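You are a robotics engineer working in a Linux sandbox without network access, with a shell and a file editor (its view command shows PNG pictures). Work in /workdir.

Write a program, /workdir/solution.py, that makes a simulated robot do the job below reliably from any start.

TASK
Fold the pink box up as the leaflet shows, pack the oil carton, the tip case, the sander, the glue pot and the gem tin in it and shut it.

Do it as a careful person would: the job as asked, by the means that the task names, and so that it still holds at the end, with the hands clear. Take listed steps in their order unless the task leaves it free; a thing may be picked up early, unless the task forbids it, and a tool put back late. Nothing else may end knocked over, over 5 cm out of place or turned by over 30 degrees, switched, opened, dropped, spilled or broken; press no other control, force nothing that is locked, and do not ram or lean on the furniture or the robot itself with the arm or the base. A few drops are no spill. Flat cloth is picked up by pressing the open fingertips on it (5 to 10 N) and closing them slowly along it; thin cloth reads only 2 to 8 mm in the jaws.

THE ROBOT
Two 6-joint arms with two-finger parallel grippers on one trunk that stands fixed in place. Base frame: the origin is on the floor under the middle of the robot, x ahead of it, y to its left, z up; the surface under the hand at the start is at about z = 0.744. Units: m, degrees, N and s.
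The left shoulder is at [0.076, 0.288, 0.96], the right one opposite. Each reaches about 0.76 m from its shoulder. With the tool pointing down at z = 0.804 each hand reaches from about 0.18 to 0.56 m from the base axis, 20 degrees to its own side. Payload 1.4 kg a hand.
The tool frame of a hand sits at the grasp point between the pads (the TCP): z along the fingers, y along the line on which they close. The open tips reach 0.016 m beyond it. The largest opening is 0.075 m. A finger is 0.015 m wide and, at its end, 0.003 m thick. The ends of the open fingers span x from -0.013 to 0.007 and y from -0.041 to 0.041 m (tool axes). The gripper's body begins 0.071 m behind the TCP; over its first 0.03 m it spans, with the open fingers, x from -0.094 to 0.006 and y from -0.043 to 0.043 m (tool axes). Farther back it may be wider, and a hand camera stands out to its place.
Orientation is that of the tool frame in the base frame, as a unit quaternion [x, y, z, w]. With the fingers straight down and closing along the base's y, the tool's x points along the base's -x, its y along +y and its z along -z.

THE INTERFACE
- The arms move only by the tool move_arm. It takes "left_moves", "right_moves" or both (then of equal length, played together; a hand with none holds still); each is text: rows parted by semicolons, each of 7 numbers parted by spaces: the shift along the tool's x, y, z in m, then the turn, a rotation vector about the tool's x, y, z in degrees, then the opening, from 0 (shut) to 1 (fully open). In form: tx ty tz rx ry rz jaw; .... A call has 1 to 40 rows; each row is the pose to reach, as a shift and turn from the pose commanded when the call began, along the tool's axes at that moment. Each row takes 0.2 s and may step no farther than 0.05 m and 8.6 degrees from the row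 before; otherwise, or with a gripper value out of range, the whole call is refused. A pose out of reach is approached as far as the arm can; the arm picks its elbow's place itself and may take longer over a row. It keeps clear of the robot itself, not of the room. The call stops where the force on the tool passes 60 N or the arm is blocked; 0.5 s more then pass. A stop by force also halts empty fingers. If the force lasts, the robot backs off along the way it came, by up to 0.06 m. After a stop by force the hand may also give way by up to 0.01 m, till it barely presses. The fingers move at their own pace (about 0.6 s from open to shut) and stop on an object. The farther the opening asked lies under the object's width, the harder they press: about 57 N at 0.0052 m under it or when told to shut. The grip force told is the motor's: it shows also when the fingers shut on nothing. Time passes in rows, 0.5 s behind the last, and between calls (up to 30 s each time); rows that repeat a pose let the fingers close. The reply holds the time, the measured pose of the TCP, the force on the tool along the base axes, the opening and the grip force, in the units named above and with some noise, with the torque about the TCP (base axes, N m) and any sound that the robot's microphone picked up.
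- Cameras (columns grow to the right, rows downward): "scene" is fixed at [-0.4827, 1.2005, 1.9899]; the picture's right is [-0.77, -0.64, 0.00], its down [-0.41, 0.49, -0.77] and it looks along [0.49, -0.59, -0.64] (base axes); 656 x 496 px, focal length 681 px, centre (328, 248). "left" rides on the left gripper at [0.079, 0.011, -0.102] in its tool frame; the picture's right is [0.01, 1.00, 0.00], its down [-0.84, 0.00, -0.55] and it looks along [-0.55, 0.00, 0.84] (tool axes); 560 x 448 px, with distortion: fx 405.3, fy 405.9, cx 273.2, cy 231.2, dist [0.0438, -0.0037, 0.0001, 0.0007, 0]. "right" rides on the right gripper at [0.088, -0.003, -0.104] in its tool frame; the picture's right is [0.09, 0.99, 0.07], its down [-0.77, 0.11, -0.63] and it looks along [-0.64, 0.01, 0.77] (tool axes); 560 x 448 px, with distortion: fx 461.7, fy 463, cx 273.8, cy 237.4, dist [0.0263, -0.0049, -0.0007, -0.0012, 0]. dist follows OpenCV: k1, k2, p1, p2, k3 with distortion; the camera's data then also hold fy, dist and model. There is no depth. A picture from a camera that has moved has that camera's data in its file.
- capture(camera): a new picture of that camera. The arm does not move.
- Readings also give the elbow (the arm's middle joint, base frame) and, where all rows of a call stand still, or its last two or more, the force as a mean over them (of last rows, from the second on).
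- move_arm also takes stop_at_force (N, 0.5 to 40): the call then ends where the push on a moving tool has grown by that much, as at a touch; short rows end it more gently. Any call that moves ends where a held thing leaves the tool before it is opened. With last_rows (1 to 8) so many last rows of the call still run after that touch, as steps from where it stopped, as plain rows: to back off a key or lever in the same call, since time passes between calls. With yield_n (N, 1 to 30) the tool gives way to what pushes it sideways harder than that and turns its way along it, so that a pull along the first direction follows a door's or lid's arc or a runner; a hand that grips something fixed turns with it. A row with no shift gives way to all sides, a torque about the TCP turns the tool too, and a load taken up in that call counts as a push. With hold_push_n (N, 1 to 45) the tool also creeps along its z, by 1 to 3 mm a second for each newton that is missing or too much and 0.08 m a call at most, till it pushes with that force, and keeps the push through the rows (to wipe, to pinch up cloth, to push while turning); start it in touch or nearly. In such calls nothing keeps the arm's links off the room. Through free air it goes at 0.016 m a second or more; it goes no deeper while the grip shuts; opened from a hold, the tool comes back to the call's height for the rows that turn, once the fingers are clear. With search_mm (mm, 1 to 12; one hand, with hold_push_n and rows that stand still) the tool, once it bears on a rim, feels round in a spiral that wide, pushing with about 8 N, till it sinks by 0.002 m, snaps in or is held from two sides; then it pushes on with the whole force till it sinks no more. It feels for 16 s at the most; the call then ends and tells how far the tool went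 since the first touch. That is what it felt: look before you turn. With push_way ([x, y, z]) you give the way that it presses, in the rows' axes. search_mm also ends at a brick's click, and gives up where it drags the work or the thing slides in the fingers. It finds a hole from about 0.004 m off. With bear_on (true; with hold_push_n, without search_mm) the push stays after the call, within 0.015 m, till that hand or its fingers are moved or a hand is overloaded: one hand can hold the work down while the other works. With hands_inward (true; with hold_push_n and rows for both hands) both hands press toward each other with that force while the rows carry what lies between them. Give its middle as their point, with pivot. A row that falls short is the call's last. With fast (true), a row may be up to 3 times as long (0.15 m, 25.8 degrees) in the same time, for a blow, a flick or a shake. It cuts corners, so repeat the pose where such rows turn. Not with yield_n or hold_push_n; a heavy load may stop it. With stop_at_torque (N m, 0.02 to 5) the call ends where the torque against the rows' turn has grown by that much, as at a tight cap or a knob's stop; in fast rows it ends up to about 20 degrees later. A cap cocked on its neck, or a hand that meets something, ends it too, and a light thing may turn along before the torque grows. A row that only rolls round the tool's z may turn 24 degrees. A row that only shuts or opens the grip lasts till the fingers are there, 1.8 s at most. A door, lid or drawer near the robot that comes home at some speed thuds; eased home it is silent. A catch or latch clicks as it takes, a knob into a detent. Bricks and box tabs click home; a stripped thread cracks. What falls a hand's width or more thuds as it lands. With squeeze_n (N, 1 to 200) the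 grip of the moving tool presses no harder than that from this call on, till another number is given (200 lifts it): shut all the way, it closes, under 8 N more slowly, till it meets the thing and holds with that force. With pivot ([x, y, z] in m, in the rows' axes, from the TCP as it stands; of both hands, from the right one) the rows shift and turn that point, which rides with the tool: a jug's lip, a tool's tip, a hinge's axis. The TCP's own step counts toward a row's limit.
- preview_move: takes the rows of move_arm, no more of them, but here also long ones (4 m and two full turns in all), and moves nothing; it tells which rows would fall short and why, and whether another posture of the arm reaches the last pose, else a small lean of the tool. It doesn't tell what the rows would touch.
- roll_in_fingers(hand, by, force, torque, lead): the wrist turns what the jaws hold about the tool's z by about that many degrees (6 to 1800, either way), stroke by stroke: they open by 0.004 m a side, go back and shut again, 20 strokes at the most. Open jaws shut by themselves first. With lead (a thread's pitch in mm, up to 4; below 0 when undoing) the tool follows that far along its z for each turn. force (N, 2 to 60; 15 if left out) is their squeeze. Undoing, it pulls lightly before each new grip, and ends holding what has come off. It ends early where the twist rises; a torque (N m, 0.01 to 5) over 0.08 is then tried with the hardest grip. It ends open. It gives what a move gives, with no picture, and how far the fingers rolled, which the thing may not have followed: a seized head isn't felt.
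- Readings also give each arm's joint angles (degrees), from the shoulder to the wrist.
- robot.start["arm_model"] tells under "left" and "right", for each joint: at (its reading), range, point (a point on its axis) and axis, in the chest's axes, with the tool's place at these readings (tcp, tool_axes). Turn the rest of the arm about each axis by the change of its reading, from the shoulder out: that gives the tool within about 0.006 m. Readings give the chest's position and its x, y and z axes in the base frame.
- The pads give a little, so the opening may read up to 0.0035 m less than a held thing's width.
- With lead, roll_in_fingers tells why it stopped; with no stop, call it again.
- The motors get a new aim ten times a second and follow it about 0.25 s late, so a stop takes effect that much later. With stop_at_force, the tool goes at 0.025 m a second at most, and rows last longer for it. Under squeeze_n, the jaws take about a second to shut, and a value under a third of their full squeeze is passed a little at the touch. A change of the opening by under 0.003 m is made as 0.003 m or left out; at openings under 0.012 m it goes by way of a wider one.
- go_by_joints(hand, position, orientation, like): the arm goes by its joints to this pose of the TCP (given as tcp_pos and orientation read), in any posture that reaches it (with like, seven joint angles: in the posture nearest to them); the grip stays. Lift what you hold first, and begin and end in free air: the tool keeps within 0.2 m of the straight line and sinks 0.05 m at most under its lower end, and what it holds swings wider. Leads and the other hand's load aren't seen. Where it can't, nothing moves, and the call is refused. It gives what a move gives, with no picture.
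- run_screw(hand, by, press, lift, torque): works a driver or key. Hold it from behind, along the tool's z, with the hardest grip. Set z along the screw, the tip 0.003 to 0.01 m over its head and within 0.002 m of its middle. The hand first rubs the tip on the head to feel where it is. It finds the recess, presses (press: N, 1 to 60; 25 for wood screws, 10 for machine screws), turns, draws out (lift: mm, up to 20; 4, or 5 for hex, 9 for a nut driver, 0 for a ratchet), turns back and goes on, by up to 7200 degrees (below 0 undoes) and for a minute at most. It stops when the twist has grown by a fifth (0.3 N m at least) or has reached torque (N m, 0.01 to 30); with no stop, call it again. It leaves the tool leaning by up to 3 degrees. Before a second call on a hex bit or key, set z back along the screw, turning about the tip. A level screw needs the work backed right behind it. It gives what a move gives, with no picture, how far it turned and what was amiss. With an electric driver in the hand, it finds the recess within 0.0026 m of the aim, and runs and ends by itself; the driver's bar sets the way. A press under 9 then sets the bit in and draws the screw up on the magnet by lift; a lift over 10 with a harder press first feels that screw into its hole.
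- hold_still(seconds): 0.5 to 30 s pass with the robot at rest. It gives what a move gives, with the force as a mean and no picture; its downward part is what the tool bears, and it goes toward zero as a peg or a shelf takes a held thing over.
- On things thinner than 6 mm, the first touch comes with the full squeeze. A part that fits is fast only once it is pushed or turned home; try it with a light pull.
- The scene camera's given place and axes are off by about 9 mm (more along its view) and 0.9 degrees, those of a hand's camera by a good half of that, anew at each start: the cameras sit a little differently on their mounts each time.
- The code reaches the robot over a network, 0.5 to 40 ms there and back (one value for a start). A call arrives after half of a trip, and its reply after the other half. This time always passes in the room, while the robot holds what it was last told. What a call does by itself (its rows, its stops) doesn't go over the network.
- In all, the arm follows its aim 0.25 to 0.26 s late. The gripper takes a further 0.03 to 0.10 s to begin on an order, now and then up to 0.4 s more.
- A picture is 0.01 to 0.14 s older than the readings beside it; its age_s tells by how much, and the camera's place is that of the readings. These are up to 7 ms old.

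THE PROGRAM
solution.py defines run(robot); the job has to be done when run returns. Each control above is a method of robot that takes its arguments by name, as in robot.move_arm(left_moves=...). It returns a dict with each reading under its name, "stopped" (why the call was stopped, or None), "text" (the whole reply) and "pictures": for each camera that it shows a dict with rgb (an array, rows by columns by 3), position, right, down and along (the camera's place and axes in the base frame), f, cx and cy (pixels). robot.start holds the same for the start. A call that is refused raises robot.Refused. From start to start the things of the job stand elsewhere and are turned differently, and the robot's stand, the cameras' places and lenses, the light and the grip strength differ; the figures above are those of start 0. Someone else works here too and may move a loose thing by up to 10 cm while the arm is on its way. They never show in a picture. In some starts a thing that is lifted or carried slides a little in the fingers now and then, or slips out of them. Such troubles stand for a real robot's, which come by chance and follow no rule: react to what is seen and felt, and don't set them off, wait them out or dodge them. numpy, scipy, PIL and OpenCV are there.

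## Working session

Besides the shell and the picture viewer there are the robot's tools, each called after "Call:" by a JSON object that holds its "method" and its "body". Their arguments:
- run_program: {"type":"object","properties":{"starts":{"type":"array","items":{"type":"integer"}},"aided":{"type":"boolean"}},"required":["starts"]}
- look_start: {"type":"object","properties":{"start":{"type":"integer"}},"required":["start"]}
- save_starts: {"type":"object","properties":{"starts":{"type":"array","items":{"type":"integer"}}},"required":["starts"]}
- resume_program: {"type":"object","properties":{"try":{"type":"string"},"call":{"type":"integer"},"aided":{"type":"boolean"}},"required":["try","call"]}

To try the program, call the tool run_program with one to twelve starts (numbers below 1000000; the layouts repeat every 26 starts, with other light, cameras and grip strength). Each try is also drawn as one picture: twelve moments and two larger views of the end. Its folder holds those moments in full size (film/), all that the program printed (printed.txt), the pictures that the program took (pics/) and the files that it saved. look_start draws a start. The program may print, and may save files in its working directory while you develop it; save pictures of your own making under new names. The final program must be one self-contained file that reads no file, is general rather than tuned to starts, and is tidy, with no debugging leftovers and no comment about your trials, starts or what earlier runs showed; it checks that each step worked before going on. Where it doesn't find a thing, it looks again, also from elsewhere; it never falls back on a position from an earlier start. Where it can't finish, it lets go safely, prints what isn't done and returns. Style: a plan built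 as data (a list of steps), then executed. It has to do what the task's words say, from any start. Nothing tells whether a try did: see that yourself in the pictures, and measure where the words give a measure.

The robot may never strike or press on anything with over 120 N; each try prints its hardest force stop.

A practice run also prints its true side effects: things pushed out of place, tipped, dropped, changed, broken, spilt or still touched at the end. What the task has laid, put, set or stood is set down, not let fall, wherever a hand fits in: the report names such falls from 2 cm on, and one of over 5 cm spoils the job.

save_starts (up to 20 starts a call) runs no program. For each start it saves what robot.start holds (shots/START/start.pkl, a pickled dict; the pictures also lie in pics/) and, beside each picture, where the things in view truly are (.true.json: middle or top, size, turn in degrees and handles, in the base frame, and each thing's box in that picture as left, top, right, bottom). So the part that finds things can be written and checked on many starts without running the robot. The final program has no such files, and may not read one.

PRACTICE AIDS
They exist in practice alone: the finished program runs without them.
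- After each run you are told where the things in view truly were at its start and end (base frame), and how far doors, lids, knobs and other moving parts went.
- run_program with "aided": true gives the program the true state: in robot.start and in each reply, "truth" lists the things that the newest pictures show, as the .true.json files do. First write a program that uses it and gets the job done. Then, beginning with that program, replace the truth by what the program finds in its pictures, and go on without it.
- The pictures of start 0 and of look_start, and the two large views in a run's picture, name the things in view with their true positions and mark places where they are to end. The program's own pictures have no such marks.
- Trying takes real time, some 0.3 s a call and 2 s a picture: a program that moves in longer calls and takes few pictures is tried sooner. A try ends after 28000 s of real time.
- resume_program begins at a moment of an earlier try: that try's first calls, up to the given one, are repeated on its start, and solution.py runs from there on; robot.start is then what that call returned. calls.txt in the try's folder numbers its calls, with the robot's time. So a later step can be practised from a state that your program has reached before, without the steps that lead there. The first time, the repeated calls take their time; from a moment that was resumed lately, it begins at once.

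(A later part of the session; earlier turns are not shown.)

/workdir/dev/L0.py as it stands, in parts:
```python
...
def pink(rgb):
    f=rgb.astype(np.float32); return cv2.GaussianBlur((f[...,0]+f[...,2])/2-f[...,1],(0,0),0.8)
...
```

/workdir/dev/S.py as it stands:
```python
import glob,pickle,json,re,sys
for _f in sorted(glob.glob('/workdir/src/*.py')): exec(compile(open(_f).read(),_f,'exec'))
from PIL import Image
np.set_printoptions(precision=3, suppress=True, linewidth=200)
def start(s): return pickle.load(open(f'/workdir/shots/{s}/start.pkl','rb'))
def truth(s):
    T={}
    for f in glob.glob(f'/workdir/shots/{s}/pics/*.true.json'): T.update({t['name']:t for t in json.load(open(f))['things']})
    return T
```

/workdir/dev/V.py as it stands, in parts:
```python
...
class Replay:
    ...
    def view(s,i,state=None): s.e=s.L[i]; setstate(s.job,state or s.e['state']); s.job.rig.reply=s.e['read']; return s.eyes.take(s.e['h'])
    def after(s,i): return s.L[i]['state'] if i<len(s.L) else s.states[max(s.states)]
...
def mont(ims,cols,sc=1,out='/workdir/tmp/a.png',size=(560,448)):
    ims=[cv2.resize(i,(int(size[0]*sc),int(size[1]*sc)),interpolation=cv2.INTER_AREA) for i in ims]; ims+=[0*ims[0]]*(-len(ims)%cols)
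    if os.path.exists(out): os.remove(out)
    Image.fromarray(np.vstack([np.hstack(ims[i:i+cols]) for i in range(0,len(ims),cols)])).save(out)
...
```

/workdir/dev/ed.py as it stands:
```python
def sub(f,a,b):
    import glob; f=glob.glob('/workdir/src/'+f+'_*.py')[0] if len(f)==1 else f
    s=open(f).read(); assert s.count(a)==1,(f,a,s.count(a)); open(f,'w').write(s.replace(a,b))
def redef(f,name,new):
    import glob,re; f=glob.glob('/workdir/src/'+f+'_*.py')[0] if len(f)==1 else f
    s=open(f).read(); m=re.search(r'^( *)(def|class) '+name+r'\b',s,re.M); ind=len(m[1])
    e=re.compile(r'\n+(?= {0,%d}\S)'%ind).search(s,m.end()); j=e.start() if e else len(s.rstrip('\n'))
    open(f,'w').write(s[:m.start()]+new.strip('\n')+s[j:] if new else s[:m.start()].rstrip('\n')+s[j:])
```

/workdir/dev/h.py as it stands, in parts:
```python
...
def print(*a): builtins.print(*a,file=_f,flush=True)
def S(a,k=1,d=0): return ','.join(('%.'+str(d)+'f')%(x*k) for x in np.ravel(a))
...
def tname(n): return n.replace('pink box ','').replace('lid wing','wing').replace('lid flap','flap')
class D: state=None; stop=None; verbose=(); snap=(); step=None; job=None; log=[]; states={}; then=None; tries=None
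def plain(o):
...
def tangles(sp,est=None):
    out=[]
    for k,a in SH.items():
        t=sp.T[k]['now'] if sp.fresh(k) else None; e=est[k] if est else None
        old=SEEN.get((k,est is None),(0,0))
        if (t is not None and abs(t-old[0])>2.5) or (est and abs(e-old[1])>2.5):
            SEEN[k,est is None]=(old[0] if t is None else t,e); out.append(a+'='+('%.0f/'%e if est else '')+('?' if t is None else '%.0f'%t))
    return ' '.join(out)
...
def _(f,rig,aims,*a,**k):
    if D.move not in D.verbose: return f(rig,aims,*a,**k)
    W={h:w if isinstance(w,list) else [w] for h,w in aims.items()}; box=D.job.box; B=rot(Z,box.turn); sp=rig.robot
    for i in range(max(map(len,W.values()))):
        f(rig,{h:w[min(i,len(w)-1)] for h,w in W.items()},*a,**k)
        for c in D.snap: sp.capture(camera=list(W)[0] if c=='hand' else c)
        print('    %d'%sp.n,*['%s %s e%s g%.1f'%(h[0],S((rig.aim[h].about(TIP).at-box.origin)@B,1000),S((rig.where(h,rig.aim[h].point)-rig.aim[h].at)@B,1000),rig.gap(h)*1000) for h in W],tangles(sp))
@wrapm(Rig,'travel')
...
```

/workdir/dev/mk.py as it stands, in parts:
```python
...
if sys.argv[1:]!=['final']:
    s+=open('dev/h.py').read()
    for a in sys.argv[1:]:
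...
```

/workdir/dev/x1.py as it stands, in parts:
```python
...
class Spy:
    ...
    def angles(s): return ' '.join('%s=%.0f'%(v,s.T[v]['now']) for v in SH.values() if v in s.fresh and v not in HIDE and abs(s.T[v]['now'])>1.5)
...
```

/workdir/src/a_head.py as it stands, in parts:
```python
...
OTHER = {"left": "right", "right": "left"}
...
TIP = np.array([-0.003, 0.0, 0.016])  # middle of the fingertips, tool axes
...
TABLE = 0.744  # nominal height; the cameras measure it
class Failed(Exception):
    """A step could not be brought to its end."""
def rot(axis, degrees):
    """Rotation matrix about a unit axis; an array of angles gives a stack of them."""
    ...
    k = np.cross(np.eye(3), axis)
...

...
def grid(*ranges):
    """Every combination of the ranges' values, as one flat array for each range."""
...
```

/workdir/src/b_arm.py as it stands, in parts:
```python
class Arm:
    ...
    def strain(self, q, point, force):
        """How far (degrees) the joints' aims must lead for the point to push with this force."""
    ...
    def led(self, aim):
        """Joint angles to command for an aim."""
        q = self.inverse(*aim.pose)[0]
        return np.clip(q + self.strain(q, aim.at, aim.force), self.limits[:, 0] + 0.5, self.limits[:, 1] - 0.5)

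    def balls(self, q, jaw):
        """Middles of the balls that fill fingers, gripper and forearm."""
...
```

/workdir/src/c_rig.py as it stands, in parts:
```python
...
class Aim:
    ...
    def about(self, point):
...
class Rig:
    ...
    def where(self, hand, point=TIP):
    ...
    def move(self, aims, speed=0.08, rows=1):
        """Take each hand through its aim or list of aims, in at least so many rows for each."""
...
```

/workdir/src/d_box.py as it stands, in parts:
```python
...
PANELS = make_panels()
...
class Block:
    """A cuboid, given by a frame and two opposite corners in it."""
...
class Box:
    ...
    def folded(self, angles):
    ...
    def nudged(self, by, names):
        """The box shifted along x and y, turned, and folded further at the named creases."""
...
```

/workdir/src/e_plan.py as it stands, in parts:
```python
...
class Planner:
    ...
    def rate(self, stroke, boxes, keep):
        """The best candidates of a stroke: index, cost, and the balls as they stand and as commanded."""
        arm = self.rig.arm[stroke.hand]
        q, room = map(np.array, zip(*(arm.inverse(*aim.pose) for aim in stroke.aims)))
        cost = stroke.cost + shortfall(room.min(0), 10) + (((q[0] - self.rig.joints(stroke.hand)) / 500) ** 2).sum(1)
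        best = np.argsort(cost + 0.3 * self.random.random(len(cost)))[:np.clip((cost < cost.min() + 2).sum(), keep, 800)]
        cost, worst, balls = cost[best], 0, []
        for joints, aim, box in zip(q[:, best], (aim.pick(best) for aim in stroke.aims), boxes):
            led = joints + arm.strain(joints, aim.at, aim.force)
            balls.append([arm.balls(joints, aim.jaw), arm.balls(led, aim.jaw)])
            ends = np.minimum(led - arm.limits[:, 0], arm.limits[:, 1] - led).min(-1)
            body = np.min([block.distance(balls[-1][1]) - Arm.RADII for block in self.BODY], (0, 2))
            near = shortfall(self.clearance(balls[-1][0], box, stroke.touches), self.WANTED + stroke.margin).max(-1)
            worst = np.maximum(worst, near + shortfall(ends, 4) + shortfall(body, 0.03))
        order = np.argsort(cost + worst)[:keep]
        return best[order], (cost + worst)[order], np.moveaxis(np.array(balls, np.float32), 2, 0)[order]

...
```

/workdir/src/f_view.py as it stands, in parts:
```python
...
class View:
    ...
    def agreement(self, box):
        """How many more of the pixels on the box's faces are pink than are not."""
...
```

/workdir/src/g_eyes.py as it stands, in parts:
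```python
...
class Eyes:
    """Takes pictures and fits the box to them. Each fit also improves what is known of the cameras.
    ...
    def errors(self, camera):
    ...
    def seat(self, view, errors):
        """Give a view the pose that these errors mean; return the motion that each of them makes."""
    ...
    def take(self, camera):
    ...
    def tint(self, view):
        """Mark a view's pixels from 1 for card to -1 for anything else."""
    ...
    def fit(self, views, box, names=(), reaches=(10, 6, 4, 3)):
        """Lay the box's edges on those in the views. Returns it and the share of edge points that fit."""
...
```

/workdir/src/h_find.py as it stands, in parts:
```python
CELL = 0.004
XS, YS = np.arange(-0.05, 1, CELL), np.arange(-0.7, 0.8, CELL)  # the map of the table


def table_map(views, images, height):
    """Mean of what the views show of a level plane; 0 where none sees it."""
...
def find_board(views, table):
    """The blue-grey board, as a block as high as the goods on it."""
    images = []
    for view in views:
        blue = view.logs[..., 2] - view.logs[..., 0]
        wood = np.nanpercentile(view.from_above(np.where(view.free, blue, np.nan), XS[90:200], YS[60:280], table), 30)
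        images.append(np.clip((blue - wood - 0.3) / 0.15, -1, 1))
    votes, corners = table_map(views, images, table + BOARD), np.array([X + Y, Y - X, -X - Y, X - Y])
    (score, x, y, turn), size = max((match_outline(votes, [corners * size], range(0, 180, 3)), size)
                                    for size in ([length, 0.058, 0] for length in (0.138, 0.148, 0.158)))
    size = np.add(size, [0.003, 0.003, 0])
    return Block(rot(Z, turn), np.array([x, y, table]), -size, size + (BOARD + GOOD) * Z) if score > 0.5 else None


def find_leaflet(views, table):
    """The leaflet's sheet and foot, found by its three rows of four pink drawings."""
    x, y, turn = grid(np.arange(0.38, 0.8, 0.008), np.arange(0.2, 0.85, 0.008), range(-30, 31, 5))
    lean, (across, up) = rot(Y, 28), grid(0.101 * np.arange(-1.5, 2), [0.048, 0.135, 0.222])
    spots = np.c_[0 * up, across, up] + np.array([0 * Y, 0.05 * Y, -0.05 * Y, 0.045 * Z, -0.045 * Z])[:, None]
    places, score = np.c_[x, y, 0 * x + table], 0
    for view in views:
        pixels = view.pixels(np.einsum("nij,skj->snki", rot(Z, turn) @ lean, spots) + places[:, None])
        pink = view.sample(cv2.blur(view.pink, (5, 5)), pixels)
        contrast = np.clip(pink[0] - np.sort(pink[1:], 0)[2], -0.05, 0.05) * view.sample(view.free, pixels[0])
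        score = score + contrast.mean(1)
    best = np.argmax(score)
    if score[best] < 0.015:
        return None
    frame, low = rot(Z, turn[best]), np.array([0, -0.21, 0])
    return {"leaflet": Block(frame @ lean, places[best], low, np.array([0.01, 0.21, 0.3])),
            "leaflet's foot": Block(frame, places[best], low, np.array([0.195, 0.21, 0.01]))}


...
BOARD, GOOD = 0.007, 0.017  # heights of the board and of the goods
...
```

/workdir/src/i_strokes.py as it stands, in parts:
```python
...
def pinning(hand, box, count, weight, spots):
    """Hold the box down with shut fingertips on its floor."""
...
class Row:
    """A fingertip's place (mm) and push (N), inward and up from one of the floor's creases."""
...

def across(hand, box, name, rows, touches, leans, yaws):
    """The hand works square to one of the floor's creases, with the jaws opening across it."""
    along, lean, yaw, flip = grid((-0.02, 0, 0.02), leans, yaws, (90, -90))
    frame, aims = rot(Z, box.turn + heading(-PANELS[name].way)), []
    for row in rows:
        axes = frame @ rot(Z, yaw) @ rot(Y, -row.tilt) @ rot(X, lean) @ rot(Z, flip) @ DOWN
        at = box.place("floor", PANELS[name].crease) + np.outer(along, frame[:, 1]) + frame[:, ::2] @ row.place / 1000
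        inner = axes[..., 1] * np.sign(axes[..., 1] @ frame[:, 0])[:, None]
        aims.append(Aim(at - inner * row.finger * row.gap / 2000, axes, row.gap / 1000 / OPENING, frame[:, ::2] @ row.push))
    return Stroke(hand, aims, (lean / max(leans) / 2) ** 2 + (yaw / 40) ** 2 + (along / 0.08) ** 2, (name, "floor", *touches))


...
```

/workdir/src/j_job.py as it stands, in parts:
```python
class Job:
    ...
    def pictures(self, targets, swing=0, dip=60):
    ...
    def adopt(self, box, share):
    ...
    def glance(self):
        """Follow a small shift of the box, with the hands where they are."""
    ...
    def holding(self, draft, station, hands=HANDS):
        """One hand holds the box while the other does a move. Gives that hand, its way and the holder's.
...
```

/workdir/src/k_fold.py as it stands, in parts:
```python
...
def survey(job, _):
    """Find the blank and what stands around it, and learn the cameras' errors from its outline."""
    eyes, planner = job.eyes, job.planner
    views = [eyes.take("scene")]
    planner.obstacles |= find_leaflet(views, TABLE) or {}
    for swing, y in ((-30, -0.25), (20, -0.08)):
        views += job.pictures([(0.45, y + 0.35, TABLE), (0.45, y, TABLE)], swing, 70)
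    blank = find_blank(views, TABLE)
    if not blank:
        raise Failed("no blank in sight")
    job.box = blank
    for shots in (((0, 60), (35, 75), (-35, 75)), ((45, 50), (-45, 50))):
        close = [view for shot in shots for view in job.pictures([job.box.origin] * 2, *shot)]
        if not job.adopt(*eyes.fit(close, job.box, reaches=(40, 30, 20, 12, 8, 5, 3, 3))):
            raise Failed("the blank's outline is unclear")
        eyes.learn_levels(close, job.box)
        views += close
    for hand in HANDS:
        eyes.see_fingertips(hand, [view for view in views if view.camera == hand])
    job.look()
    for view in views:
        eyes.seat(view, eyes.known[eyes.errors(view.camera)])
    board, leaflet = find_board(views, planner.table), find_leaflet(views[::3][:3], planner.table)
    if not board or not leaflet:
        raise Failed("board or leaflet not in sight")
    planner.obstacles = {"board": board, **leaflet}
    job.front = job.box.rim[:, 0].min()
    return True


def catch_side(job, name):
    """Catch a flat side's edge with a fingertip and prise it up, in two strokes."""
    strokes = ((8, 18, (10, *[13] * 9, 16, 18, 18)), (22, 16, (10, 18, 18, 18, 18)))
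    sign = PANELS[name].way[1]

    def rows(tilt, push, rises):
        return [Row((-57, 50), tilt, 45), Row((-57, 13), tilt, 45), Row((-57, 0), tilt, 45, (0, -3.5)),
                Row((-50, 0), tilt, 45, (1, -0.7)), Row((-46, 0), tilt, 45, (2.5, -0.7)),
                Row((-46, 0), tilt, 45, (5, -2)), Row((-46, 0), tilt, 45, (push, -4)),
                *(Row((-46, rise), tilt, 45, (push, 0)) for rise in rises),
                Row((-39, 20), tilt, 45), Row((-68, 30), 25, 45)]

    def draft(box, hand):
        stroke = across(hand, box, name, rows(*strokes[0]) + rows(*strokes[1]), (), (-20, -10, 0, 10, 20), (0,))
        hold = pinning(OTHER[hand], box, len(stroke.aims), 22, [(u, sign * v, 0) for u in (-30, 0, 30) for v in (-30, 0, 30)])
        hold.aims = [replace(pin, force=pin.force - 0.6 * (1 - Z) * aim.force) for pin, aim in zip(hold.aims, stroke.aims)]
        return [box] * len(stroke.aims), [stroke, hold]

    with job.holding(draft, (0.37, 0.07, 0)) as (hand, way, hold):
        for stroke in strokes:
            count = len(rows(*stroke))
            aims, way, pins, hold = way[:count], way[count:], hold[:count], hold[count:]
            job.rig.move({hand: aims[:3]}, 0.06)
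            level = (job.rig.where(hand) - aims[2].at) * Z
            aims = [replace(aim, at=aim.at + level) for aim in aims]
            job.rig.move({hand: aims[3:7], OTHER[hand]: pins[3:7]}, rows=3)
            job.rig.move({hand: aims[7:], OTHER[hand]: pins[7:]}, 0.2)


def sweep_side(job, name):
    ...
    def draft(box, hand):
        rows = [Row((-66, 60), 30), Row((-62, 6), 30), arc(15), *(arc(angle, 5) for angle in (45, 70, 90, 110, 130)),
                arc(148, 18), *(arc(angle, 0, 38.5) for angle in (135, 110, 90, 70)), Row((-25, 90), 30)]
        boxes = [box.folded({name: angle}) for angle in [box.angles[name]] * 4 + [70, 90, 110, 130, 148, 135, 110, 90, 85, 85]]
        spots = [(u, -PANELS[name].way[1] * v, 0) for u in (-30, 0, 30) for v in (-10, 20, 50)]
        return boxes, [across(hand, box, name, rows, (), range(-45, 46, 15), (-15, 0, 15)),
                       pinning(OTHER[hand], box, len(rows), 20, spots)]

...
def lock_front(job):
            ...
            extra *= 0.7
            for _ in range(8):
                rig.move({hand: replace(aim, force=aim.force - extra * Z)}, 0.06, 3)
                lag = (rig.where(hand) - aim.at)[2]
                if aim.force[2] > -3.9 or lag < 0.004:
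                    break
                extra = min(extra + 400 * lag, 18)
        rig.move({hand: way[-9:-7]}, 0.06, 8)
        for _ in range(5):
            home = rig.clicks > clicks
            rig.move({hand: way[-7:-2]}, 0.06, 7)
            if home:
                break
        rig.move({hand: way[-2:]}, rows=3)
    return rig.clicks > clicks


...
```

```bash
cd /workdir && python3 - <<'E'
exec(open('dev/ed.py').read())
sub('b','''        """Joint angles to command for an aim."""''','''        """Joint angles to command for an aim, with some lead to spare."""''')
sub('b','self.strain(q, aim.at, aim.force), self.limits','self.strain(q, aim.at, 1.2 * aim.force), self.limits')
sub('i','touches, leans, yaws):','touches, leans, yaws=(0,), places=(0,)):')
sub('i','grid((-0.02, 0, 0.02), leans','grid(places, leans')
sub('k','range(-45, 46, 15), (-15, 0, 15)),\n                   clamping','range(-45, 46, 15), (-15, 0, 15), (-0.02, 0, 0.02)),\n                   clamping')
redef('k','catch_side','''def catch_side(job, name):
    """Catch a flat side's edge with a fingertip and prise it up. Each stroke lets the next get deeper under it."""
    def rows(tilt, push, rises):
        return [Row((-57, 50), tilt, 45), Row((-57, 13), tilt, 45), Row((-57, 0), tilt, 45, (0, -3.5)),
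                Row((-50, 0), tilt, 45, (1, -0.7)), Row((-46, 0), tilt, 45, (2.5, -0.7)),
                Row((-46, 0), tilt, 45, (5, -2)), Row((-46, 0), tilt, 45, (push, -4)),
                *(Row((-46, rise), tilt, 45, (push, 0)) for rise in rises),
                Row((-39, 20), tilt, 45), Row((-68, 30), 25, 45)]

    def draft(box, hand):
        stroke = across(hand, box, name, rows(8, 18, (10, 13, 18)) + rows(22, 16, (14, 18, 18)), (), (-20, -10, 0, 10, 20))
        hold = pinning(OTHER[hand], box, len(stroke.aims), 20, np.outer((-30, 0, 30), PANELS[name].way))
        hold.aims = [replace(pin, force=pin.force - 0.5 * (1 - Z) * aim.force) for pin, aim in zip(hold.aims, stroke.aims)]
        return [box] * len(stroke.aims), [stroke, hold]

    with job.holding(draft, (0.37, 0.07, 0)) as (hand, way, hold):
        for _ in range(4):
            part = slice(0, 12) if job.box.angles[name] < 2 else slice(12, 24)
            job.rig.move({hand: way[part][:3]}, 0.06)
            level = (job.rig.where(hand) - way[part][2].at) * Z
            aims = [replace(aim, at=aim.at + level) for aim in way[part]]
            job.rig.move({hand: aims[3:], OTHER[hand]: hold[part][3:]}, rows=3)
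            job.glance(name)
            if job.box.angles[name] > 20:
                break''')
sub('k','''        spots = [(u, -PANELS[name].way[1] * v, 0) for u in (-30, 0, 30) for v in (-10, 20, 50)]
        return boxes, [across(hand, box, name, rows, (), range(-45, 46, 15), (-15, 0, 15)),
                       pinning(OTHER[hand], box, len(rows), 20, spots)]''','''        return boxes, [across(hand, box, name, rows, (), range(-30, 31, 10)),
                       pinning(OTHER[hand], box, len(rows), 20, np.outer((10, -20, -50), PANELS[name].way))]''')
redef('j','glance','''    def glance(self, *creases):
        """Follow a small shift of the box and the folding of these creases, with the hands where they are."""
        views, box = [self.eyes.take(camera) for camera in Eyes.CAMERAS], self.box
        for name in creases:
            box = self.eyes.scan(views, box, name)
        if not self.adopt(*self.eyes.fit(views, box, sorted({*creases, *self.loose}), (20, 12, 8, 5, 3))):
            raise Failed("the box is not where it was")
        if np.abs(self.box.rim - box.rim).max() > 0.04:
            raise Failed("the box has moved")''')
redef('g','search','''    def likeliest(views, boxes):
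        return max(boxes, key=lambda box: sum(view.agreement(box) for view in views))

    def scan(self, views, box, name):
        return self.likeliest(views, [box] + [box.folded({name: angle}) for angle in range(0, 101, 10)])

    def search(self, views, box, names):
        """Move the box and the named creases until its faces cover the most pink."""
        steps = np.diag([0.002, 0.002, 1] + [2] * len(names))
        pairs = [steps[3 + k] - steps[3 + names.index(PANELS[name].parent)]
                 for k, name in enumerate(names) if PANELS[name].parent in names]
        for size in (8, 4, 2, 1):
            for name in names if size > 2 else ():
                box = self.scan(views, box, name)
            for _ in range(4):
                before = box
                for step in (*steps, *pairs):
                    tries = [box.nudged(sign * size * step, names) for sign in (1, -1)]
                    box = self.likeliest(views, [box] + [b for b in tries if all(-8 < b.angles[name] < 110 for name in names)])
                if box is before:
                    break
        return box''')
sub('dev/h.py',"        print('    %d'%sp.n,*['%s %s e%s g%.1f'","        if D.brief: print('    ',S((rig.where(list(W)[0])-rig.aim[list(W)[0]].about(TIP).at)@B,1000),tangles(sp),'\\\\'); continue\n        print('    %d'%sp.n,*['%s %s e%s g%.1f'")
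sub('dev/h.py','class D: ','class D: brief=False; ')
E
cat > dev/show.sh <<'E'
cd /workdir; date; N=${1:-$(ls runs | tail -1 | cut -d_ -f1)}; for R in runs/${N}*; do echo "##### $R"; python3 -c "
import re,sys; sys.stdout.write(re.sub(r' *\\\\\n    +',' | ',open('$R/log.txt').read()))" | uniq | grep -v "${2:-zzzz}" | cut -c1-${3:-400}; done
E
python3 dev/mk.py 'D.stop="right front ear"; D.tries=2; D.verbose=("catch_side","sweep_side"); D.brief=True'
```

```text
(no output)
```

Call:
{"method": "run_program", "body": {"starts": [15,0,13], "aided": true}}

```text
start 15: the program ran to its end; ended at 207 s after 210 calls; force stops 0; side effects: none; picture: runs/074_start15/film.png
truly, at the start (base frame, m): pink box middle [0.407, 0.054, 0.741], turned -92.0 degrees; oil carton middle [0.534, -0.373, 0.757], turned 80.0 degrees; pink box inside top [0.409, 0.054, 0.742], turned -92.0 degrees; tip case middle [0.472, -0.321, 0.756], turned 96.0 degrees; sander middle [0.426, -0.288, 0.757], turned 80.0 degrees; glue pot middle [0.368, -0.253, 0.757], turned 171.0 degrees; gem tin middle [0.367, -0.18, 0.758], turned -13.0 degrees; pink box wall top middle [0.279, 0.059, 0.741], turned to -0.0 degrees (shut 90.0, open 0.0); pink box inner wall middle [0.252, 0.06, 0.741], turned to 0.0 degrees (shut 90.0, open 0.0); pink box front wall middle [0.307, 0.058, 0.741], turned to -0.0 degrees (shut 90.0, open 0.0); pink box right front ear middle [0.301, -0.063, 0.741], turned to -0.0 degrees (shut 90.0, open 0.0); kit goods board middle [0.444, -0.285, 0.744], turned -131.0 degrees; pink box right side middle [0.403, -0.066, 0.741], turned to 0.0 degrees (shut 90.0, open 0.0); pink box left front ear middle [0.309, 0.178, 0.741], turned to -0.0 degrees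 (shut 90.0, open 0.0); pink box left side middle [0.412, 0.175, 0.741], turned to 0.0 degrees (shut 90.0, open 0.0); pink box back wall middle [0.508, 0.051, 0.741], turned to -0.0 degrees (shut 90.0, open 0.0)
truly, at the end (base frame, m): pink box middle [0.366, 0.042, 0.741], turned -90.0 degrees; oil carton middle [0.534, -0.373, 0.757], turned 80.0 degrees; pink box inside top [0.367, 0.042, 0.742], turned -90.0 degrees; tip case middle [0.472, -0.321, 0.756], turned 96.0 degrees; sander middle [0.426, -0.288, 0.757], turned 80.0 degrees; glue pot middle [0.368, -0.253, 0.757], turned 171.0 degrees; gem tin middle [0.367, -0.18, 0.758], turned -13.0 degrees; pink box left side middle [0.366, 0.141, 0.765], turned to 85.1 degrees (shut 90.0, open 0.0); pink box left front ear middle [0.264, 0.148, 0.764], turned to -12.7 degrees (shut 90.0, open 0.0); pink box right side middle [0.365, -0.078, 0.741], turned to 0.1 degrees (shut 90.0, open 0.0); pink box left back ear middle [0.466, 0.147, 0.764], turned to -12.8 degrees (shut 90.0, open 0.0); pink box right back ear middle [0.466, -0.078, 0.741], turned to 0.0 degrees (shut 90.0, open 0.0); pink box right front ear middle [0.263, -0.078, 0.741], turned to 0.3 degrees (shut 90.0, open 0.0); pink box front wall middle [0.265, 0.043, 0.741], turned to 0.0 degrees (shut 90.0, open 0.0); pink box back wall middle [0.467, 0.042, 0.741], turned to 0.0 degrees (shut 90.0, open 0.0); pink box wall top middle [0.238, 0.043, 0.741], turned to -0.0 degrees (shut 90.0, open 0.0)
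truly, parts that move: pink box wall top turns from 90 (shut) to 0 (open) degrees: -0 at the start, -0 to -0 on the way, -0 at the end; pink box inner wall turns from 90 (shut) to 0 (open) degrees: 0 at the start, 0 to 0 on the way, -0 at the end; pink box front wall turns from 90 (shut) to 0 (open) degrees: -0 at the start, -0 to -0 on the way, 0 at the end; pink box right front ear turns from 90 (shut) to 0 (open) degrees: -0 at the start, -0 to 0.3 on the way, 0.3 at the end; pink box right side turns from 90 (shut) to 0 (open) degrees: 0 at the start, 0 to 0.2 on the way, 0.1 at the end; pink box left front ear turns from 90 (shut) to 0 (open) degrees: -0 at the start, -27.9 to -0 on the way, -12.7 at the end; pink box left side turns from 90 (shut) to 0 (open) degrees: 0 at the start, 0 to 146.7 on the way, 85.1 at the end; pink box back wall turns from 90 (shut) to 0 (open) degrees: -0 at the start, -0.3 to -0 on the way, 0 at the end

start 0: the program ran to its end; ended at 279 s after 268 calls; force stops 0; side effects: none; picture: runs/074_start0/film.png
truly, at the start (base frame, m): pink box middle [0.391, 0.14, 0.746], turned -95.0 degrees; oil carton middle [0.503, -0.237, 0.761], turned 67.0 degrees; pink box inside top [0.393, 0.14, 0.747], turned -95.0 degrees; tip case middle [0.432, -0.192, 0.761], turned -121.0 degrees; sander middle [0.386, -0.177, 0.762], turned -115.0 degrees; glue pot middle [0.342, -0.166, 0.762], turned -162.0 degrees; gem tin middle [0.307, -0.115, 0.762], turned 36.0 degrees; pink box right front ear middle [0.278, 0.03, 0.746], turned to -0.0 degrees (shut 90.0, open 0.0); pink box front wall middle [0.291, 0.15, 0.746], turned to -0.0 degrees (shut 90.0, open 0.0); pink box right side middle [0.38, 0.02,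 0.746], turned to 0.0 degrees (shut 90.0, open 0.0); kit goods board middle [0.39, -0.184, 0.748], turned -111.0 degrees; pink box wall top middle [0.264, 0.153, 0.746], turned to -0.0 degrees (shut 90.0, open 0.0); pink box inner wall middle [0.237, 0.155, 0.746], turned to 0.0 degrees (shut 90.0, open 0.0); pink box right back ear middle [0.48, 0.011, 0.746], turned to 0.0 degrees (shut 90.0, open 0.0); pink box back wall middle [0.492, 0.131, 0.746], turned to -0.0 degrees (shut 90.0, open 0.0); pink box left front ear middle [0.301, 0.27, 0.746], turned to -0.0 degrees (shut 90.0, open 0.0)
truly, at the end (base frame, m): pink box middle [0.411, 0.015, 0.746], turned -91.0 degrees; oil carton middle [0.505, -0.244, 0.761], turned 76.0 degrees; pink box inside top [0.412, 0.015, 0.747], turned -91.0 degrees; tip case middle [0.428, -0.211, 0.761], turned -112.0 degrees; sander middle [0.38, -0.202, 0.762], turned -107.0 degrees; glue pot middle [0.335, -0.199, 0.762], turned -153.0 degrees; gem tin middle [0.292, -0.154, 0.762], turned 44.0 degrees; pink box right side middle [0.408, -0.083, 0.77], turned to 85.7 degrees (shut 90.0, open 0.0); pink box right front ear middle [0.306, -0.086, 0.769], turned to -11.0 degrees (shut 90.0, open 0.0); pink box left side middle [0.413, 0.113, 0.77], turned to 86.2 degrees (shut 90.0, open 0.0); pink box left front ear middle [0.311, 0.122, 0.769], turned to -12.7 degrees (shut 90.0, open 0.0); pink box right back ear middle [0.508, -0.091, 0.769], turned to -11.0 degrees (shut 90.0, open 0.0); pink box front wall middle [0.31, 0.017, 0.746], turned to 0.1 degrees (shut 90.0, open 0.0); pink box wall top middle [0.283, 0.018, 0.746], turned to -0.0 degrees (shut 90.0, open 0.0); kit goods board middle [0.385, -0.209, 0.748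], turned -102.0 degrees; pink box left back ear middle [0.513, 0.117, 0.769], turned to -12.7 degrees (shut 90.0, open 0.0)
truly, parts that move: pink box right front ear turns from 90 (shut) to 0 (open) degrees: -0 at the start, -25.8 to -0 on the way, -11 at the end; pink box front wall turns from 90 (shut) to 0 (open) degrees: -0 at the start, -0 to 0.2 on the way, 0.1 at the end; pink box right side turns from 90 (shut) to 0 (open) degrees: 0 at the start, 0 to 145.4 on the way, 85.7 at the end; pink box wall top turns from 90 (shut) to 0 (open) degrees: -0 at the start, -0 to -0 on the way, -0 at the end; pink box inner wall turns from 90 (shut) to 0 (open) degrees: 0 at the start, 0 to 0 on the way, -0 at the end; pink box right back ear turns from 90 (shut) to 0 (open) degrees: 0 at the start, -25.7 to 0.1 on the way, -11 at the end; pink box back wall turns from 90 (shut) to 0 (open) degrees: -0 at the start, -0.1 to -0 on the way, -0 at the end; pink box left front ear turns from 90 (shut) to 0 (open) degrees: -0 at the start, -27.9 to -0 on the way, -12.7 at the end

start 13: the program ran to its end; ended at 186 s after 177 calls; force stops 0; side effects: none; picture: runs/074_start13/film.png
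truly, at the start (base frame, m): pink box middle [0.435, 0.23, 0.75], turned -12.0 degrees; oil carton middle [0.592, -0.161, 0.766], turned 64.0 degrees; pink box inside top [0.435, 0.232, 0.751], turned -12.0 degrees; tip case middle [0.533, -0.151, 0.765], turned 48.0 degrees; sander middle [0.501, -0.097, 0.766], turned 57.0 degrees; glue pot middle [0.429, -0.122, 0.766], turned -1.0 degrees; gem tin middle [0.426, -0.069, 0.766], turned 41.0 degrees; pink box left front ear middle [0.296, 0.154, 0.75], turned to -0.0 degrees (shut 90.0, open 0.0); pink box wall top middle [0.409, 0.105, 0.75], turned to -0.0 degrees (shut 90.0, open 0.0); pink box front wall middle [0.415, 0.132, 0.75], turned to -0.0 degrees (shut 90.0, open 0.0); pink box left side middle [0.317, 0.255, 0.75], turned to -0.0 degrees (shut 90.0, open 0.0); pink box inner wall middle [0.404, 0.079, 0.75], turned to -0.0 degrees (shut 90.0, open 0.0); pink box left back ear middle [0.337, 0.353, 0.75], turned to 0.0 degrees (shut 90.0, open 0.0); pink box right front ear middle [0.533, 0.106, 0.75], turned to -0.0 degrees (shut 90.0, open 0.0); pink box back wall middle [0.455, 0.329, 0.75], turned to -0.0 degrees (shut 90.0, open 0.0); pink box right side middle [0.553, 0.206, 0.75], turned to 0.0 degrees (shut 90.0, open 0.0)
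truly, at the end (base frame, m): pink box middle [0.359, 0.185, 0.75], turned -89.0 degrees; oil carton middle [0.592, -0.161, 0.766], turned 64.0 degrees; pink box inside top [0.361, 0.185, 0.751], turned -89.0 degrees; tip case middle [0.533, -0.151, 0.765], turned 48.0 degrees; sander middle [0.501, -0.097, 0.766], turned 57.0 degrees; glue pot middle [0.429, -0.122, 0.766], turned -1.0 degrees; gem tin middle [0.426, -0.069, 0.766], turned 41.0 degrees; pink box left side middle [0.358, 0.284, 0.774], turned to 85.1 degrees (shut 90.0, open 0.0); pink box right side middle [0.361, 0.064, 0.75], turned to 0.0 degrees (shut 90.0, open 0.0); pink box left front ear middle [0.256, 0.289, 0.773], turned to -13.3 degrees (shut 90.0, open 0.0); pink box left back ear middle [0.457, 0.291, 0.773], turned to -13.4 degrees (shut 90.0, open 0.0); pink box right front ear middle [0.258, 0.063, 0.75], turned to 0.0 degrees (shut 90.0, open 0.0); pink box right back ear middle [0.461, 0.066, 0.75], turned to 0.7 degrees (shut 90.0, open 0.0); pink box front wall middle [0.258, 0.184, 0.75], turned to -0.1 degrees (shut 90.0, open 0.0); pink box back wall middle [0.46, 0.186, 0.75], turned to -0.2 degrees (shut 90.0, open 0.0); pink box wall top middle [0.231, 0.184, 0.75], turned to -0.0 degrees (shut 90.0, open 0.0)
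truly, parts that move: pink box left front ear turns from 90 (shut) to 0 (open) degrees: -0 at the start, -28 to -0 on the way, -13.3 at the end; pink box wall top turns from 90 (shut) to 0 (open) degrees: -0 at the start, -0 to -0 on the way, -0 at the end; pink box front wall turns from 90 (shut) to 0 (open) degrees: -0 at the start, -0.1 to 0.1 on the way, -0.1 at the end; pink box left side turns from 90 (shut) to 0 (open) degrees: -0 at the start, -0 to 146.7 on the way, 85.1 at the end; pink box inner wall turns from 90 (shut) to 0 (open) degrees: -0 at the start, -0 to -0 on the way, -0 at the end; pink box left back ear turns from 90 (shut) to 0 (open) degrees: 0 at the start, -27.9 to 0 on the way, -13.4 at the end; pink box right front ear turns from 90 (shut) to 0 (open) degrees: -0 at the start, -0 to -0 on the way, 0 at the end; pink box back wall turns from 90 (shut) to 0 (open) degrees: -0 at the start, -0.4 to 0.2 on the way, -0.2 at the end
```

```bash
cd /workdir && bash dev/show.sh
```

```text
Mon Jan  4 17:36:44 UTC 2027
##### runs/074_start0
== blank #0 t0 cpu1
  survey v16 0.63 (383,140,-5) d -8,-0,-4,-0.5 
  survey v22 0.76 (383,137,-6) d -8,-3,-4,-0.6 
  look v25 0.76 (382,137,-6) d -9,-3,-4,-0.7 
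== left side #41 t33 cpu7
 > catch_side #41
  .stand left 0.0,6.0 1s
     -1,1,-2 | -1,-4,-0 | -4,-10,-7  \
  glance v28 0.75 (384,137,-6) d -8,-5,-4,-0.7 
     -1,-0,-1 | -0,-1,-1 | -2,1,-2 | -1,6,0 | -1,6,0 | -2,2,1 | -2,-6,1 | -1,-6,-1 LS=8 | -1,-7,-1 LS=12 | -1,-8,0 LS=19 | 1,2,1 LS=4 | 0,0,-1  \
  glance v31 0.63 (385,138,-5) d -7,-4,-4,-0.4 LS=2/4
     -1,-0,0 | -1,-1,-1 | -3,1,-1 | -3,6,1 | -3,-1,1 | -4,-2,1 | -5,-6,2 | -5,-8,2 LS=19 | -4,-10,3 LS=26 | -4,-10,3 | -2,4,-3 LS=9 | -1,-1,-1  \
  glance v34 0.61 (383,139,-5) d -9,-3,-4,-0.4 LS=8/9
     -0,-1,-1 | -0,-1,-1 | -1,0,-2 | -1,6,1 | 0,-2,2 | 0,-3,2 | -1,-7,2 | -0,-12,6 LS=29 | -0,-14,7 LS=36 | -0,-15,8 | 0,3,-1 LS=24 | -1,-1,-1 LS=16 \
  glance v37 0.57 (385,139,-5) d -7,-2,-4,-0.1 LS=15/16
     -1,-1,-0 | -0,-1,-1 | -1,1,-1 | -1,5,1 | -1,-6,2 | -1,-7,2 | -2,-11,3 | -2,-34,18 LS=63 | -2,-38,16 LS=72 | -2,-41,18 LS=80 | -1,-3,2 LS=38 | -2,-1,-1  \
  glance v40 0.64 (385,138,-5) d -7,-3,-4,-0.0 LS=38/38
     -3,-3,-0 | 0,-2,-5 | 0,-2,-1  \
  look v43 0.69 (385,139,-6) d -9,-4,-4,0.3 
 > sweep_side #117
  .stand left 0.1,6.0 1s
     -2,1,-2 | -3,-4,-1 | -3,-6,-5  \
  glance v46 0.71 (385,140,-5) d -9,-3,-4,0.7 
     0,-1,2 | -0,-1,-1 | 2,1,-0 | -0,-12,6 LS=63 | -0,-7,0 LS=73 | 0,-0,-2 LS=84 | 0,1,-2 LS=103 | 0,2,-2 LS=124 | -1,0,-3 LS=142 LFE=-14 LBE=-14 | 1,5,-1 LS=128 | 1,3,-0 LS=105 | 0,-2,-1 LS=90 | 0,-1,-2 LS=86 | -1,-0,-0 | -5,-3,-1 | 0,0,1 | -1,-0,-1  \
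  look v49 0.79 (385,139,-6) d -9,-4,-4,0.3 LS=85/86 LFE=-13/-13 LBE=-12/-13
== right side #148 t146 cpu12
 > catch_side #148
  shift to 400,0 0
  look v52 0.81 (398,6,0) d -10,-4,-4,0.1 
  .stand right 6.0,1.4,6.0,0.8,6.0,0.2,0.0,6.0 5s
  .preview: the arm would meet the other arm
     -0,1,-0 | -1,3,1 | -2,4,-4  \
  glance v55 0.79 (397,8,-0) d -11,-2,-4,-0.4 
     -1,1,-0 | -2,1,-1 | -7,-2,1 | -7,-7,0 | -5,-1,2 | -5,-0,1 | -5,5,2 | -5,10,1 RS=8 | -6,10,0 RS=11 | -6,11,1 RS=18 | -0,-1,1 RS=3 | 1,1,2  \
  glance v58 0.81 (398,12,-1) d -11,-3,-3,-0.1 RS=4/3
     -0,-1,2 | -0,1,-3 | -5,-2,1 | -2,1,4 | -4,3,2 | -4,4,1 | -5,7,3 | -4,9,2 RS=17 | -5,11,4 RS=24 | -5,11,4 | 0,-4,-1 RS=8 | -4,-0,-2  \
  glance v61 0.76 (397,11,-1) d -12,-4,-3,-0.1 RS=8/8
     0,1,-0 | -2,-0,-1 | -6,-3,1 | -6,-8,1 | -5,-11,0 | -6,-11,0 | -8,9,3 | -7,11,3 RS=21 | -7,14,6 RS=31 | -7,14,6 | -2,-2,0 RS=12 | -1,-0,0  \
  glance v64 0.71 (397,11,-1) d -12,-4,-3,-0.4 RS=13/12
     -1,-1,2 | -0,0,-1 | -5,-3,1 | -5,-8,1 | -5,-11,1 | -5,-11,1 | -7,10,4 | -6,15,8 RS=31 | -7,33,21 RS=64 | -7,45,25 RS=82 | 0,3,5 RS=41 | -2,1,-1  \
  glance v67 0.73 (399,9,-1) d -12,-6,-3,-0.5 RS=33/41
     2,3,3 | 1,0,1 | 2,-1,1  \
  look v70 0.85 (400,11,-2) d -11,-4,-3,-0.6 RS=41/41
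 > sweep_side #237
  .stand right 6.0,0.0 1s
     -1,-1,-0 | -3,0,1 | -4,0,-2  \
  glance v73 0.80 (399,10,-2) d -12,-5,-3,-0.9 
     -0,-0,-1 | -1,-0,-1 | 1,-0,-0 | 1,14,8 RS=64 | 1,8,2 RS=74 | 1,4,1 RS=86 | 1,3,-0 RS=104 | 1,2,-1 RS=124 | -0,3,-2 RS=141 RFE=-12 RBE=-12 | 1,-2,1 RS=126 | -0,-1,-0 RS=102 | -1,-0,-2 RS=86 | -2,-0,-0 | -0,0,0 | -3,0,1 | -1,-0,-1 | 2,-2,1  \
  look v76 0.84 (399,11,-1) d -12,-4,-2,-0.5 RS=82/86 RFE=-11/-11 RBE=-9/-11
== end #268 t279 cpu24
##### runs/074_start13
== blank #0 t0 cpu1
  survey v16 0.67 (434,228,78) d -1,-2,-1,-0.2 
  survey v22 0.80 (436,225,78) d 1,-5,0,-0.2 
  look v25 0.77 (436,224,78) d 1,-6,2,-0.1 
== left side #41 t32 cpu7
 > catch_side #41
  .stand left 0.5,6.0 1s
     -2,0,-3 | -4,1,-0 | -8,7,-12  \
  glance v28 0.74 (437,226,78) d 1,-6,1,0.1 
     -0,-1,-1 | -1,2,-1 | 3,5,-5 | 1,4,0 | 4,-1,-1 | 4,-2,-0 | 8,-12,-0 | 10,-23,4 LS=14 | 11,-24,4 LS=18 | 10,-28,8 LS=30 | -1,1,-0 LS=11 | -0,-1,0  \
  glance v31 0.75 (452,221,76) d -0,-7,1,-1.1 LS=14/11
     2,-1,2 | -1,1,-1 | 1,8,-7 | 5,-5,-1 | 6,-8,0 | 7,-8,0 | 10,-10,0 | 10,-22,10 LS=30 | 12,-46,25 LS=71 | 16,-54,28 LS=88 | 2,-3,2 LS=44 | 0,-1,1  \
  glance v34 0.76 (447,226,75) d 1,-6,1,-0.2 LS=45/44
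     -4,-0,1 | -2,2,-4 | -1,-0,-0  \
  look v37 0.84 (448,229,75) d 1,-6,1,-1.1 
 > sweep_side #87
  .stand left 0.6,6.0 0s
     -2,1,-2 | -2,0,-0 | -8,2,-11  \
  glance v40 0.81 (450,231,75) d 0,-7,1,-1.2 
     -1,1,-1 | -0,2,-1 | -0,-1,0 | 4,-16,11 LS=71 | 4,-10,6 LS=83 | 5,-7,3 LS=96 | 5,-6,1 LS=112 | 4,-6,0 LS=130 | 6,-4,-2 LS=146 LFE=-26 LBE=-26 | 1,0,2 LS=128 LFE=-13 LBE=-13 | -1,2,0 LS=103 | 0,-1,1 LS=88 | -0,-1,1 | 1,-0,1 | -5,2,-1 | -1,-1,-1 | -1,-1,-1  \
  look v43 0.83 (451,232,75) d 1,-6,1,-0.3 LS=87/87 LFE=-12/-13 LBE=-13/-13
== right side #118 t120 cpu11
 > catch_side #118
  shift to 420,180 -20
  look v46 0.84 (419,182,-20) d 1,-6,0,-0.2 
  .stand right 6.0,6.0,6.0,0.7,6.0,0.5,0.0,6.0 5s
  .preview: the arm would meet the other arm
right side: the hands find no room
     -2,0,-1 | -2,0,-1  \
  look v49 0.84 (419,182,-20) d 1,-6,-1,-0.0 
 > catch_side #146
  shift to 360,180 0
  look v52 0.79 (361,180,0) d 2,-5,-1,-0.8 
  .stand right 6.0,1.2,6.0,0.7,0.0,6.0 6s
  .preview: the arm would meet the other arm
right side: the hands find no room
     -0,-0,1 LS=85 | -0,-0,1  \
  look v55 0.80 (361,179,0) d 2,-6,-1,-0.8 
GAVE UP right side
     0,0,-0 | 0,0,-0  \
== end #177 t186 cpu31
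##### runs/074_start15
== blank #0 t0 cpu1
  survey v16 0.79 (404,52,-2) d -3,-2,-1,0.1 
  survey v22 0.78 (405,52,-2) d -2,-2,-0,0.1 
  look v25 0.79 (402,51,-2) d -5,-3,1,-0.2 
== left side #41 t31 cpu8
 > catch_side #41
  .stand left 0.0,6.0 1s
     -3,-1,-1 | -5,-4,-0 | -8,-7,-4  \
  glance v28 0.76 (403,51,-2) d -4,-3,0,0.0 
     -0,1,-1 | -2,1,-1 | -4,3,-2 | -3,6,1 | -4,-1,1 | -4,-1,1 | -4,-6,2 | -3,-7,-1 LS=7 | -3,-7,-1 LS=12 | -4,-8,-0 LS=19 | -0,2,2 LS=4 | -3,1,0  \
  glance v31 0.68 (402,51,-2) d -5,-3,0,0.1 LS=2/4
     1,-0,0 | -2,-0,-1 | -3,3,-2 | -1,-2,1 | -1,-1,2 | -1,-2,1 | -1,-6,2 | -0,-8,3 LS=20 | -0,-9,3 LS=25 | -0,-9,2 | -1,5,-1 LS=8 | -0,0,-1  \
  glance v34 0.65 (402,51,-2) d -5,-3,0,0.0 LS=7/8
     -1,0,0 | -1,-0,-1 | -4,2,-2 | -4,7,1 | -2,-3,1 | -2,-3,1 | -2,-7,2 | -2,-12,7 LS=30 | -3,-30,17 LS=60 | -3,-43,21 LS=85 | 1,-1,4 LS=42 | -0,-0,1  \
  glance v37 0.53 (403,50,-2) d -4,-4,0,0.1 LS=29/42
     -6,-4,-0 | -2,-0,2 | 0,-1,1  \
  look v40 0.82 (402,51,-2) d -5,-3,0,-0.1 LS=41/42
 > sweep_side #102
  .stand left 0.0,6.0 1s
     -2,-1,-1 | -6,-5,-1 | -7,-8,-4  \
  glance v43 0.74 (402,52,-2) d -5,-2,0,0.0 
     -2,-1,-1 | -1,-1,0 | -2,-0,-2 | -1,-13,7 LS=65 | -1,-8,2 LS=78 | -0,-4,-1 LS=90 | -1,-1,-1 LS=106 | -1,-1,-2 LS=126 | -1,-1,-2 LS=142 LFE=-13 | -0,3,-0 LS=127 | 1,2,-1 LS=105 | 2,1,0 LS=88 | 0,-1,-0 | -0,0,-0 | -6,-5,0 | 0,-1,-0 | 0,0,0  \
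  look v46 0.81 (402,51,-2) d -6,-3,0,-0.1 LS=86/86 LFE=-12/-13 LBE=-12/-13
== right side #133 t127 cpu13
 > catch_side #133
  .stand right 6.0,0.2 1s
  .preview: the arm would meet the other arm
     -1,0,-1 LBE=-13 | -1,1,1 | 0,2,-3  \
  glance v49 0.76 (402,52,-2) d -6,-2,0,-0.2 
     -2,-2,-3 | -1,-1,-2 | -6,-4,0 | -1,3,1 | -2,1,1 | -2,2,2  \
  !! 149 right hand out of reach, approached as far as the arm can: row 3 (row 3: the arm would meet the other arm; sho
right side: a pose was out of reach
     -5,-1,7 | -1,-2,1  \
  look v52 0.84 (405,55,-3) d -5,-3,0,-0.6 
 > catch_side #162
  shift to 360,40 0
  look v55 0.80 (359,42,-0) d -6,-2,0,-0.0 
  .stand right 6.0,2.5,6.0,0.7,6.0,0.8,0.0,3.2 8s
  .preview: the arm would meet the other arm
     -1,-0,-2 LS=85 | -2,3,0 | -3,3,-2  \
  glance v58 0.68 (359,43,-0) d -6,-2,-0,-0.1 
     -0,-0,0 | -1,-0,-1 | -6,-4,-1 | -6,-9,-0 | -0,0,2 | -0,1,2  \
  !! 191 right hand out of reach, approached as far as the arm can: row 3 (row 3: the arm would meet the other arm; sho
right side: a pose was out of reach
     1,-11,2 | 4,-21,-33  \
  look v61 0.80 (360,41,-0) d -6,-1,-0,-0.1 
GAVE UP right side
     -1,0,0 | -1,0,0  \
== end #210 t207 cpu27
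```

```bash
cd /workdir && python3 - <<'E'
exec(open('dev/ed.py').read())
sub('e','led = joints + arm.strain(joints, aim.at, aim.force)\n','led = joints + arm.strain(joints, aim.at, aim.force) - self.rig.offset[stroke.hand]\n')
sub('e','arm.balls(led, aim.jaw)])','arm.balls(led, aim.jaw) - arm.shift])')
sub('b','1.2 * aim.force','1.1 * aim.force')
sub('k','rows(8, 18, (10, 13, 18)) + rows(22, 16, (14, 18, 18))','rows(8, 16, (10, 16, 22)) + rows(22, 14, (14, 21, 28))')
sub('k','np.outer((-30, 0, 30), PANELS[name].way)','np.outer((-60, -40, -20, 10), PANELS[name].way)')
sub('k','''        for _ in range(4):
            part''','''        for _ in range(5):
            part''')
E
cat > tmp/p4.py <<'E'
exec(open('/workdir/dev/V.py').read())
ims=[]
for r in sys.argv[1:]:
    R=Replay(r); n=[e['step'] for e in R.L].count('blank'); st=R.after(n); V=[R.view(i,st) for i in range(n)]; j=R.job; z=j.planner.table
    im=np.stack([table_map(V,[v.rgb[...,c] for v in V],z) for c in range(3)],-1).astype(np.uint8); im=cv2.resize(im,None,fx=2,fy=2)
    P=lambda p: np.int32(np.c_[(p[:,1]-YS[0])/CELL*2,(p[:,0]-XS[0])/CELL*2])
    for k,b in j.planner.obstacles.items(): cv2.polylines(im,[P(np.array([[x,y,0] for x,y in ((b.low[0],b.low[1]),(b.low[0],b.high[1]),(b.high[0],b.high[1]),(b.high[0],b.low[1]))])@b.turn.T+b.shift)],True,(255,0,0),1)
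    ims.append(im[::-1,::-1].copy())
mont(ims,3,0.8,size=im.shape[1::-1])
E
python3 tmp/p4.py 074_start0 074_start13 074_start15
```

```text
(no output)
```

View /workdir/tmp/a.png

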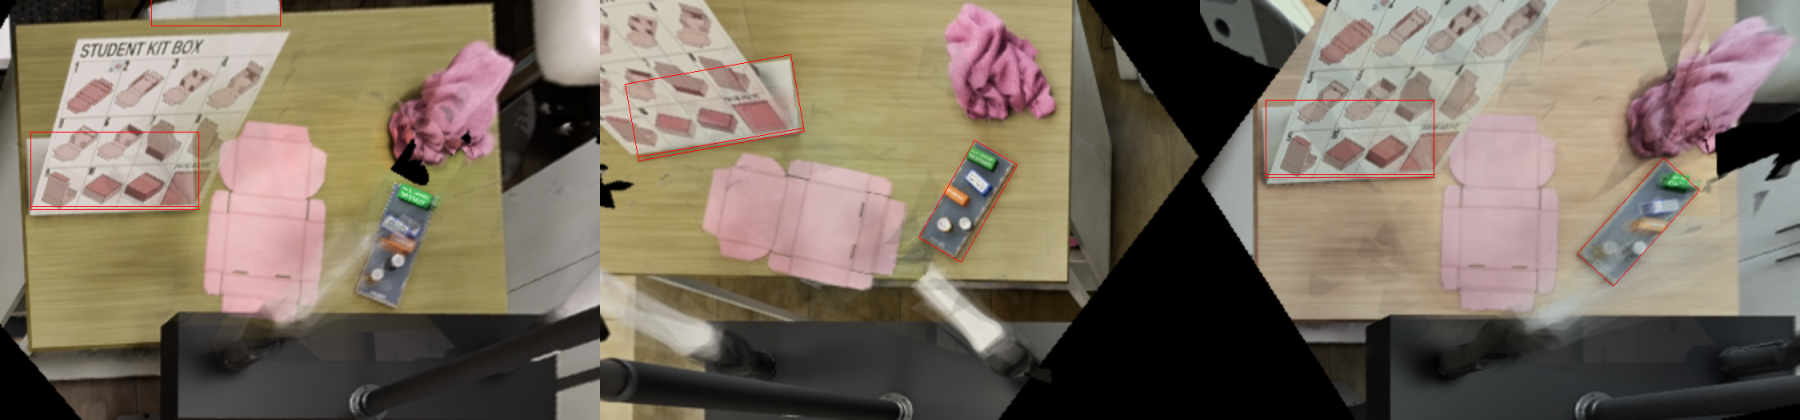

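```bash
cd /workdir && python3 - <<'E'
exec(open('dev/ed.py').read())
sub('h','  # the map of the table\n','  # the map of the table\nIN_REACH = np.outer(abs(XS - 0.46) < 0.28, abs(YS) < 0.55)\n')
sub('h','table_map(views, images, table + BOARD), np','table_map(views, images, table + BOARD) * IN_REACH, np')
sub('h','def find_leaflet(','''def find_towel(views, box):
    """The pink heap to the right of the blank, if there is one."""
    pink = table_map(views, [view.card for view in views], box.origin[2]) > 0.3
    heaps = cv2.findContours(cv2.morphologyEx(np.uint8(pink), cv2.MORPH_OPEN, np.ones((5, 5))),
                             cv2.RETR_EXTERNAL, cv2.CHAIN_APPROX_SIMPLE)[0]
    for heap in sorted(heaps, key=cv2.contourArea, reverse=True):
        (x, y), size, turn = cv2.minAreaRect(np.float32(np.c_[XS[heap[:, 0, 1]], YS[heap[:, 0, 0]]]))
        if min(size) > 0.08 and x > 0.3 and y < box.origin[1] - 0.15:
            half = np.r_[size, 0] / 2
            return {"towel": Block(rot(Z, turn), np.array([x, y, box.origin[2]]), -half, half + 0.03 * Z)}
    return {}


def find_leaflet(''')
sub('k','{"board": board, **leaflet}','{"board": board, **leaflet, **find_towel(views, job.box)}')
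sub('k','        eyes.seat(view, eyes.known[eyes.errors(view.camera)])\n','        eyes.seat(view, eyes.known[eyes.errors(view.camera)])\n        eyes.tint(view)\n')
sub('k','''    for swing, y in ((-30, -0.25), (20, -0.08)):
        views += job.pictures([(0.45, y + 0.35, TABLE), (0.45, y, TABLE)], swing, 70)''','''    for swing, x in ((-20, 0.42), (-60, 0.5)):
        views += job.pictures([(x, 0.15, TABLE), (x, -0.2, TABLE)], swing, 65)''')
E
python3 dev/mk.py 074_start15:133 'D.stop="left wing"; D.tries=3'
```

```text
(no output)
```

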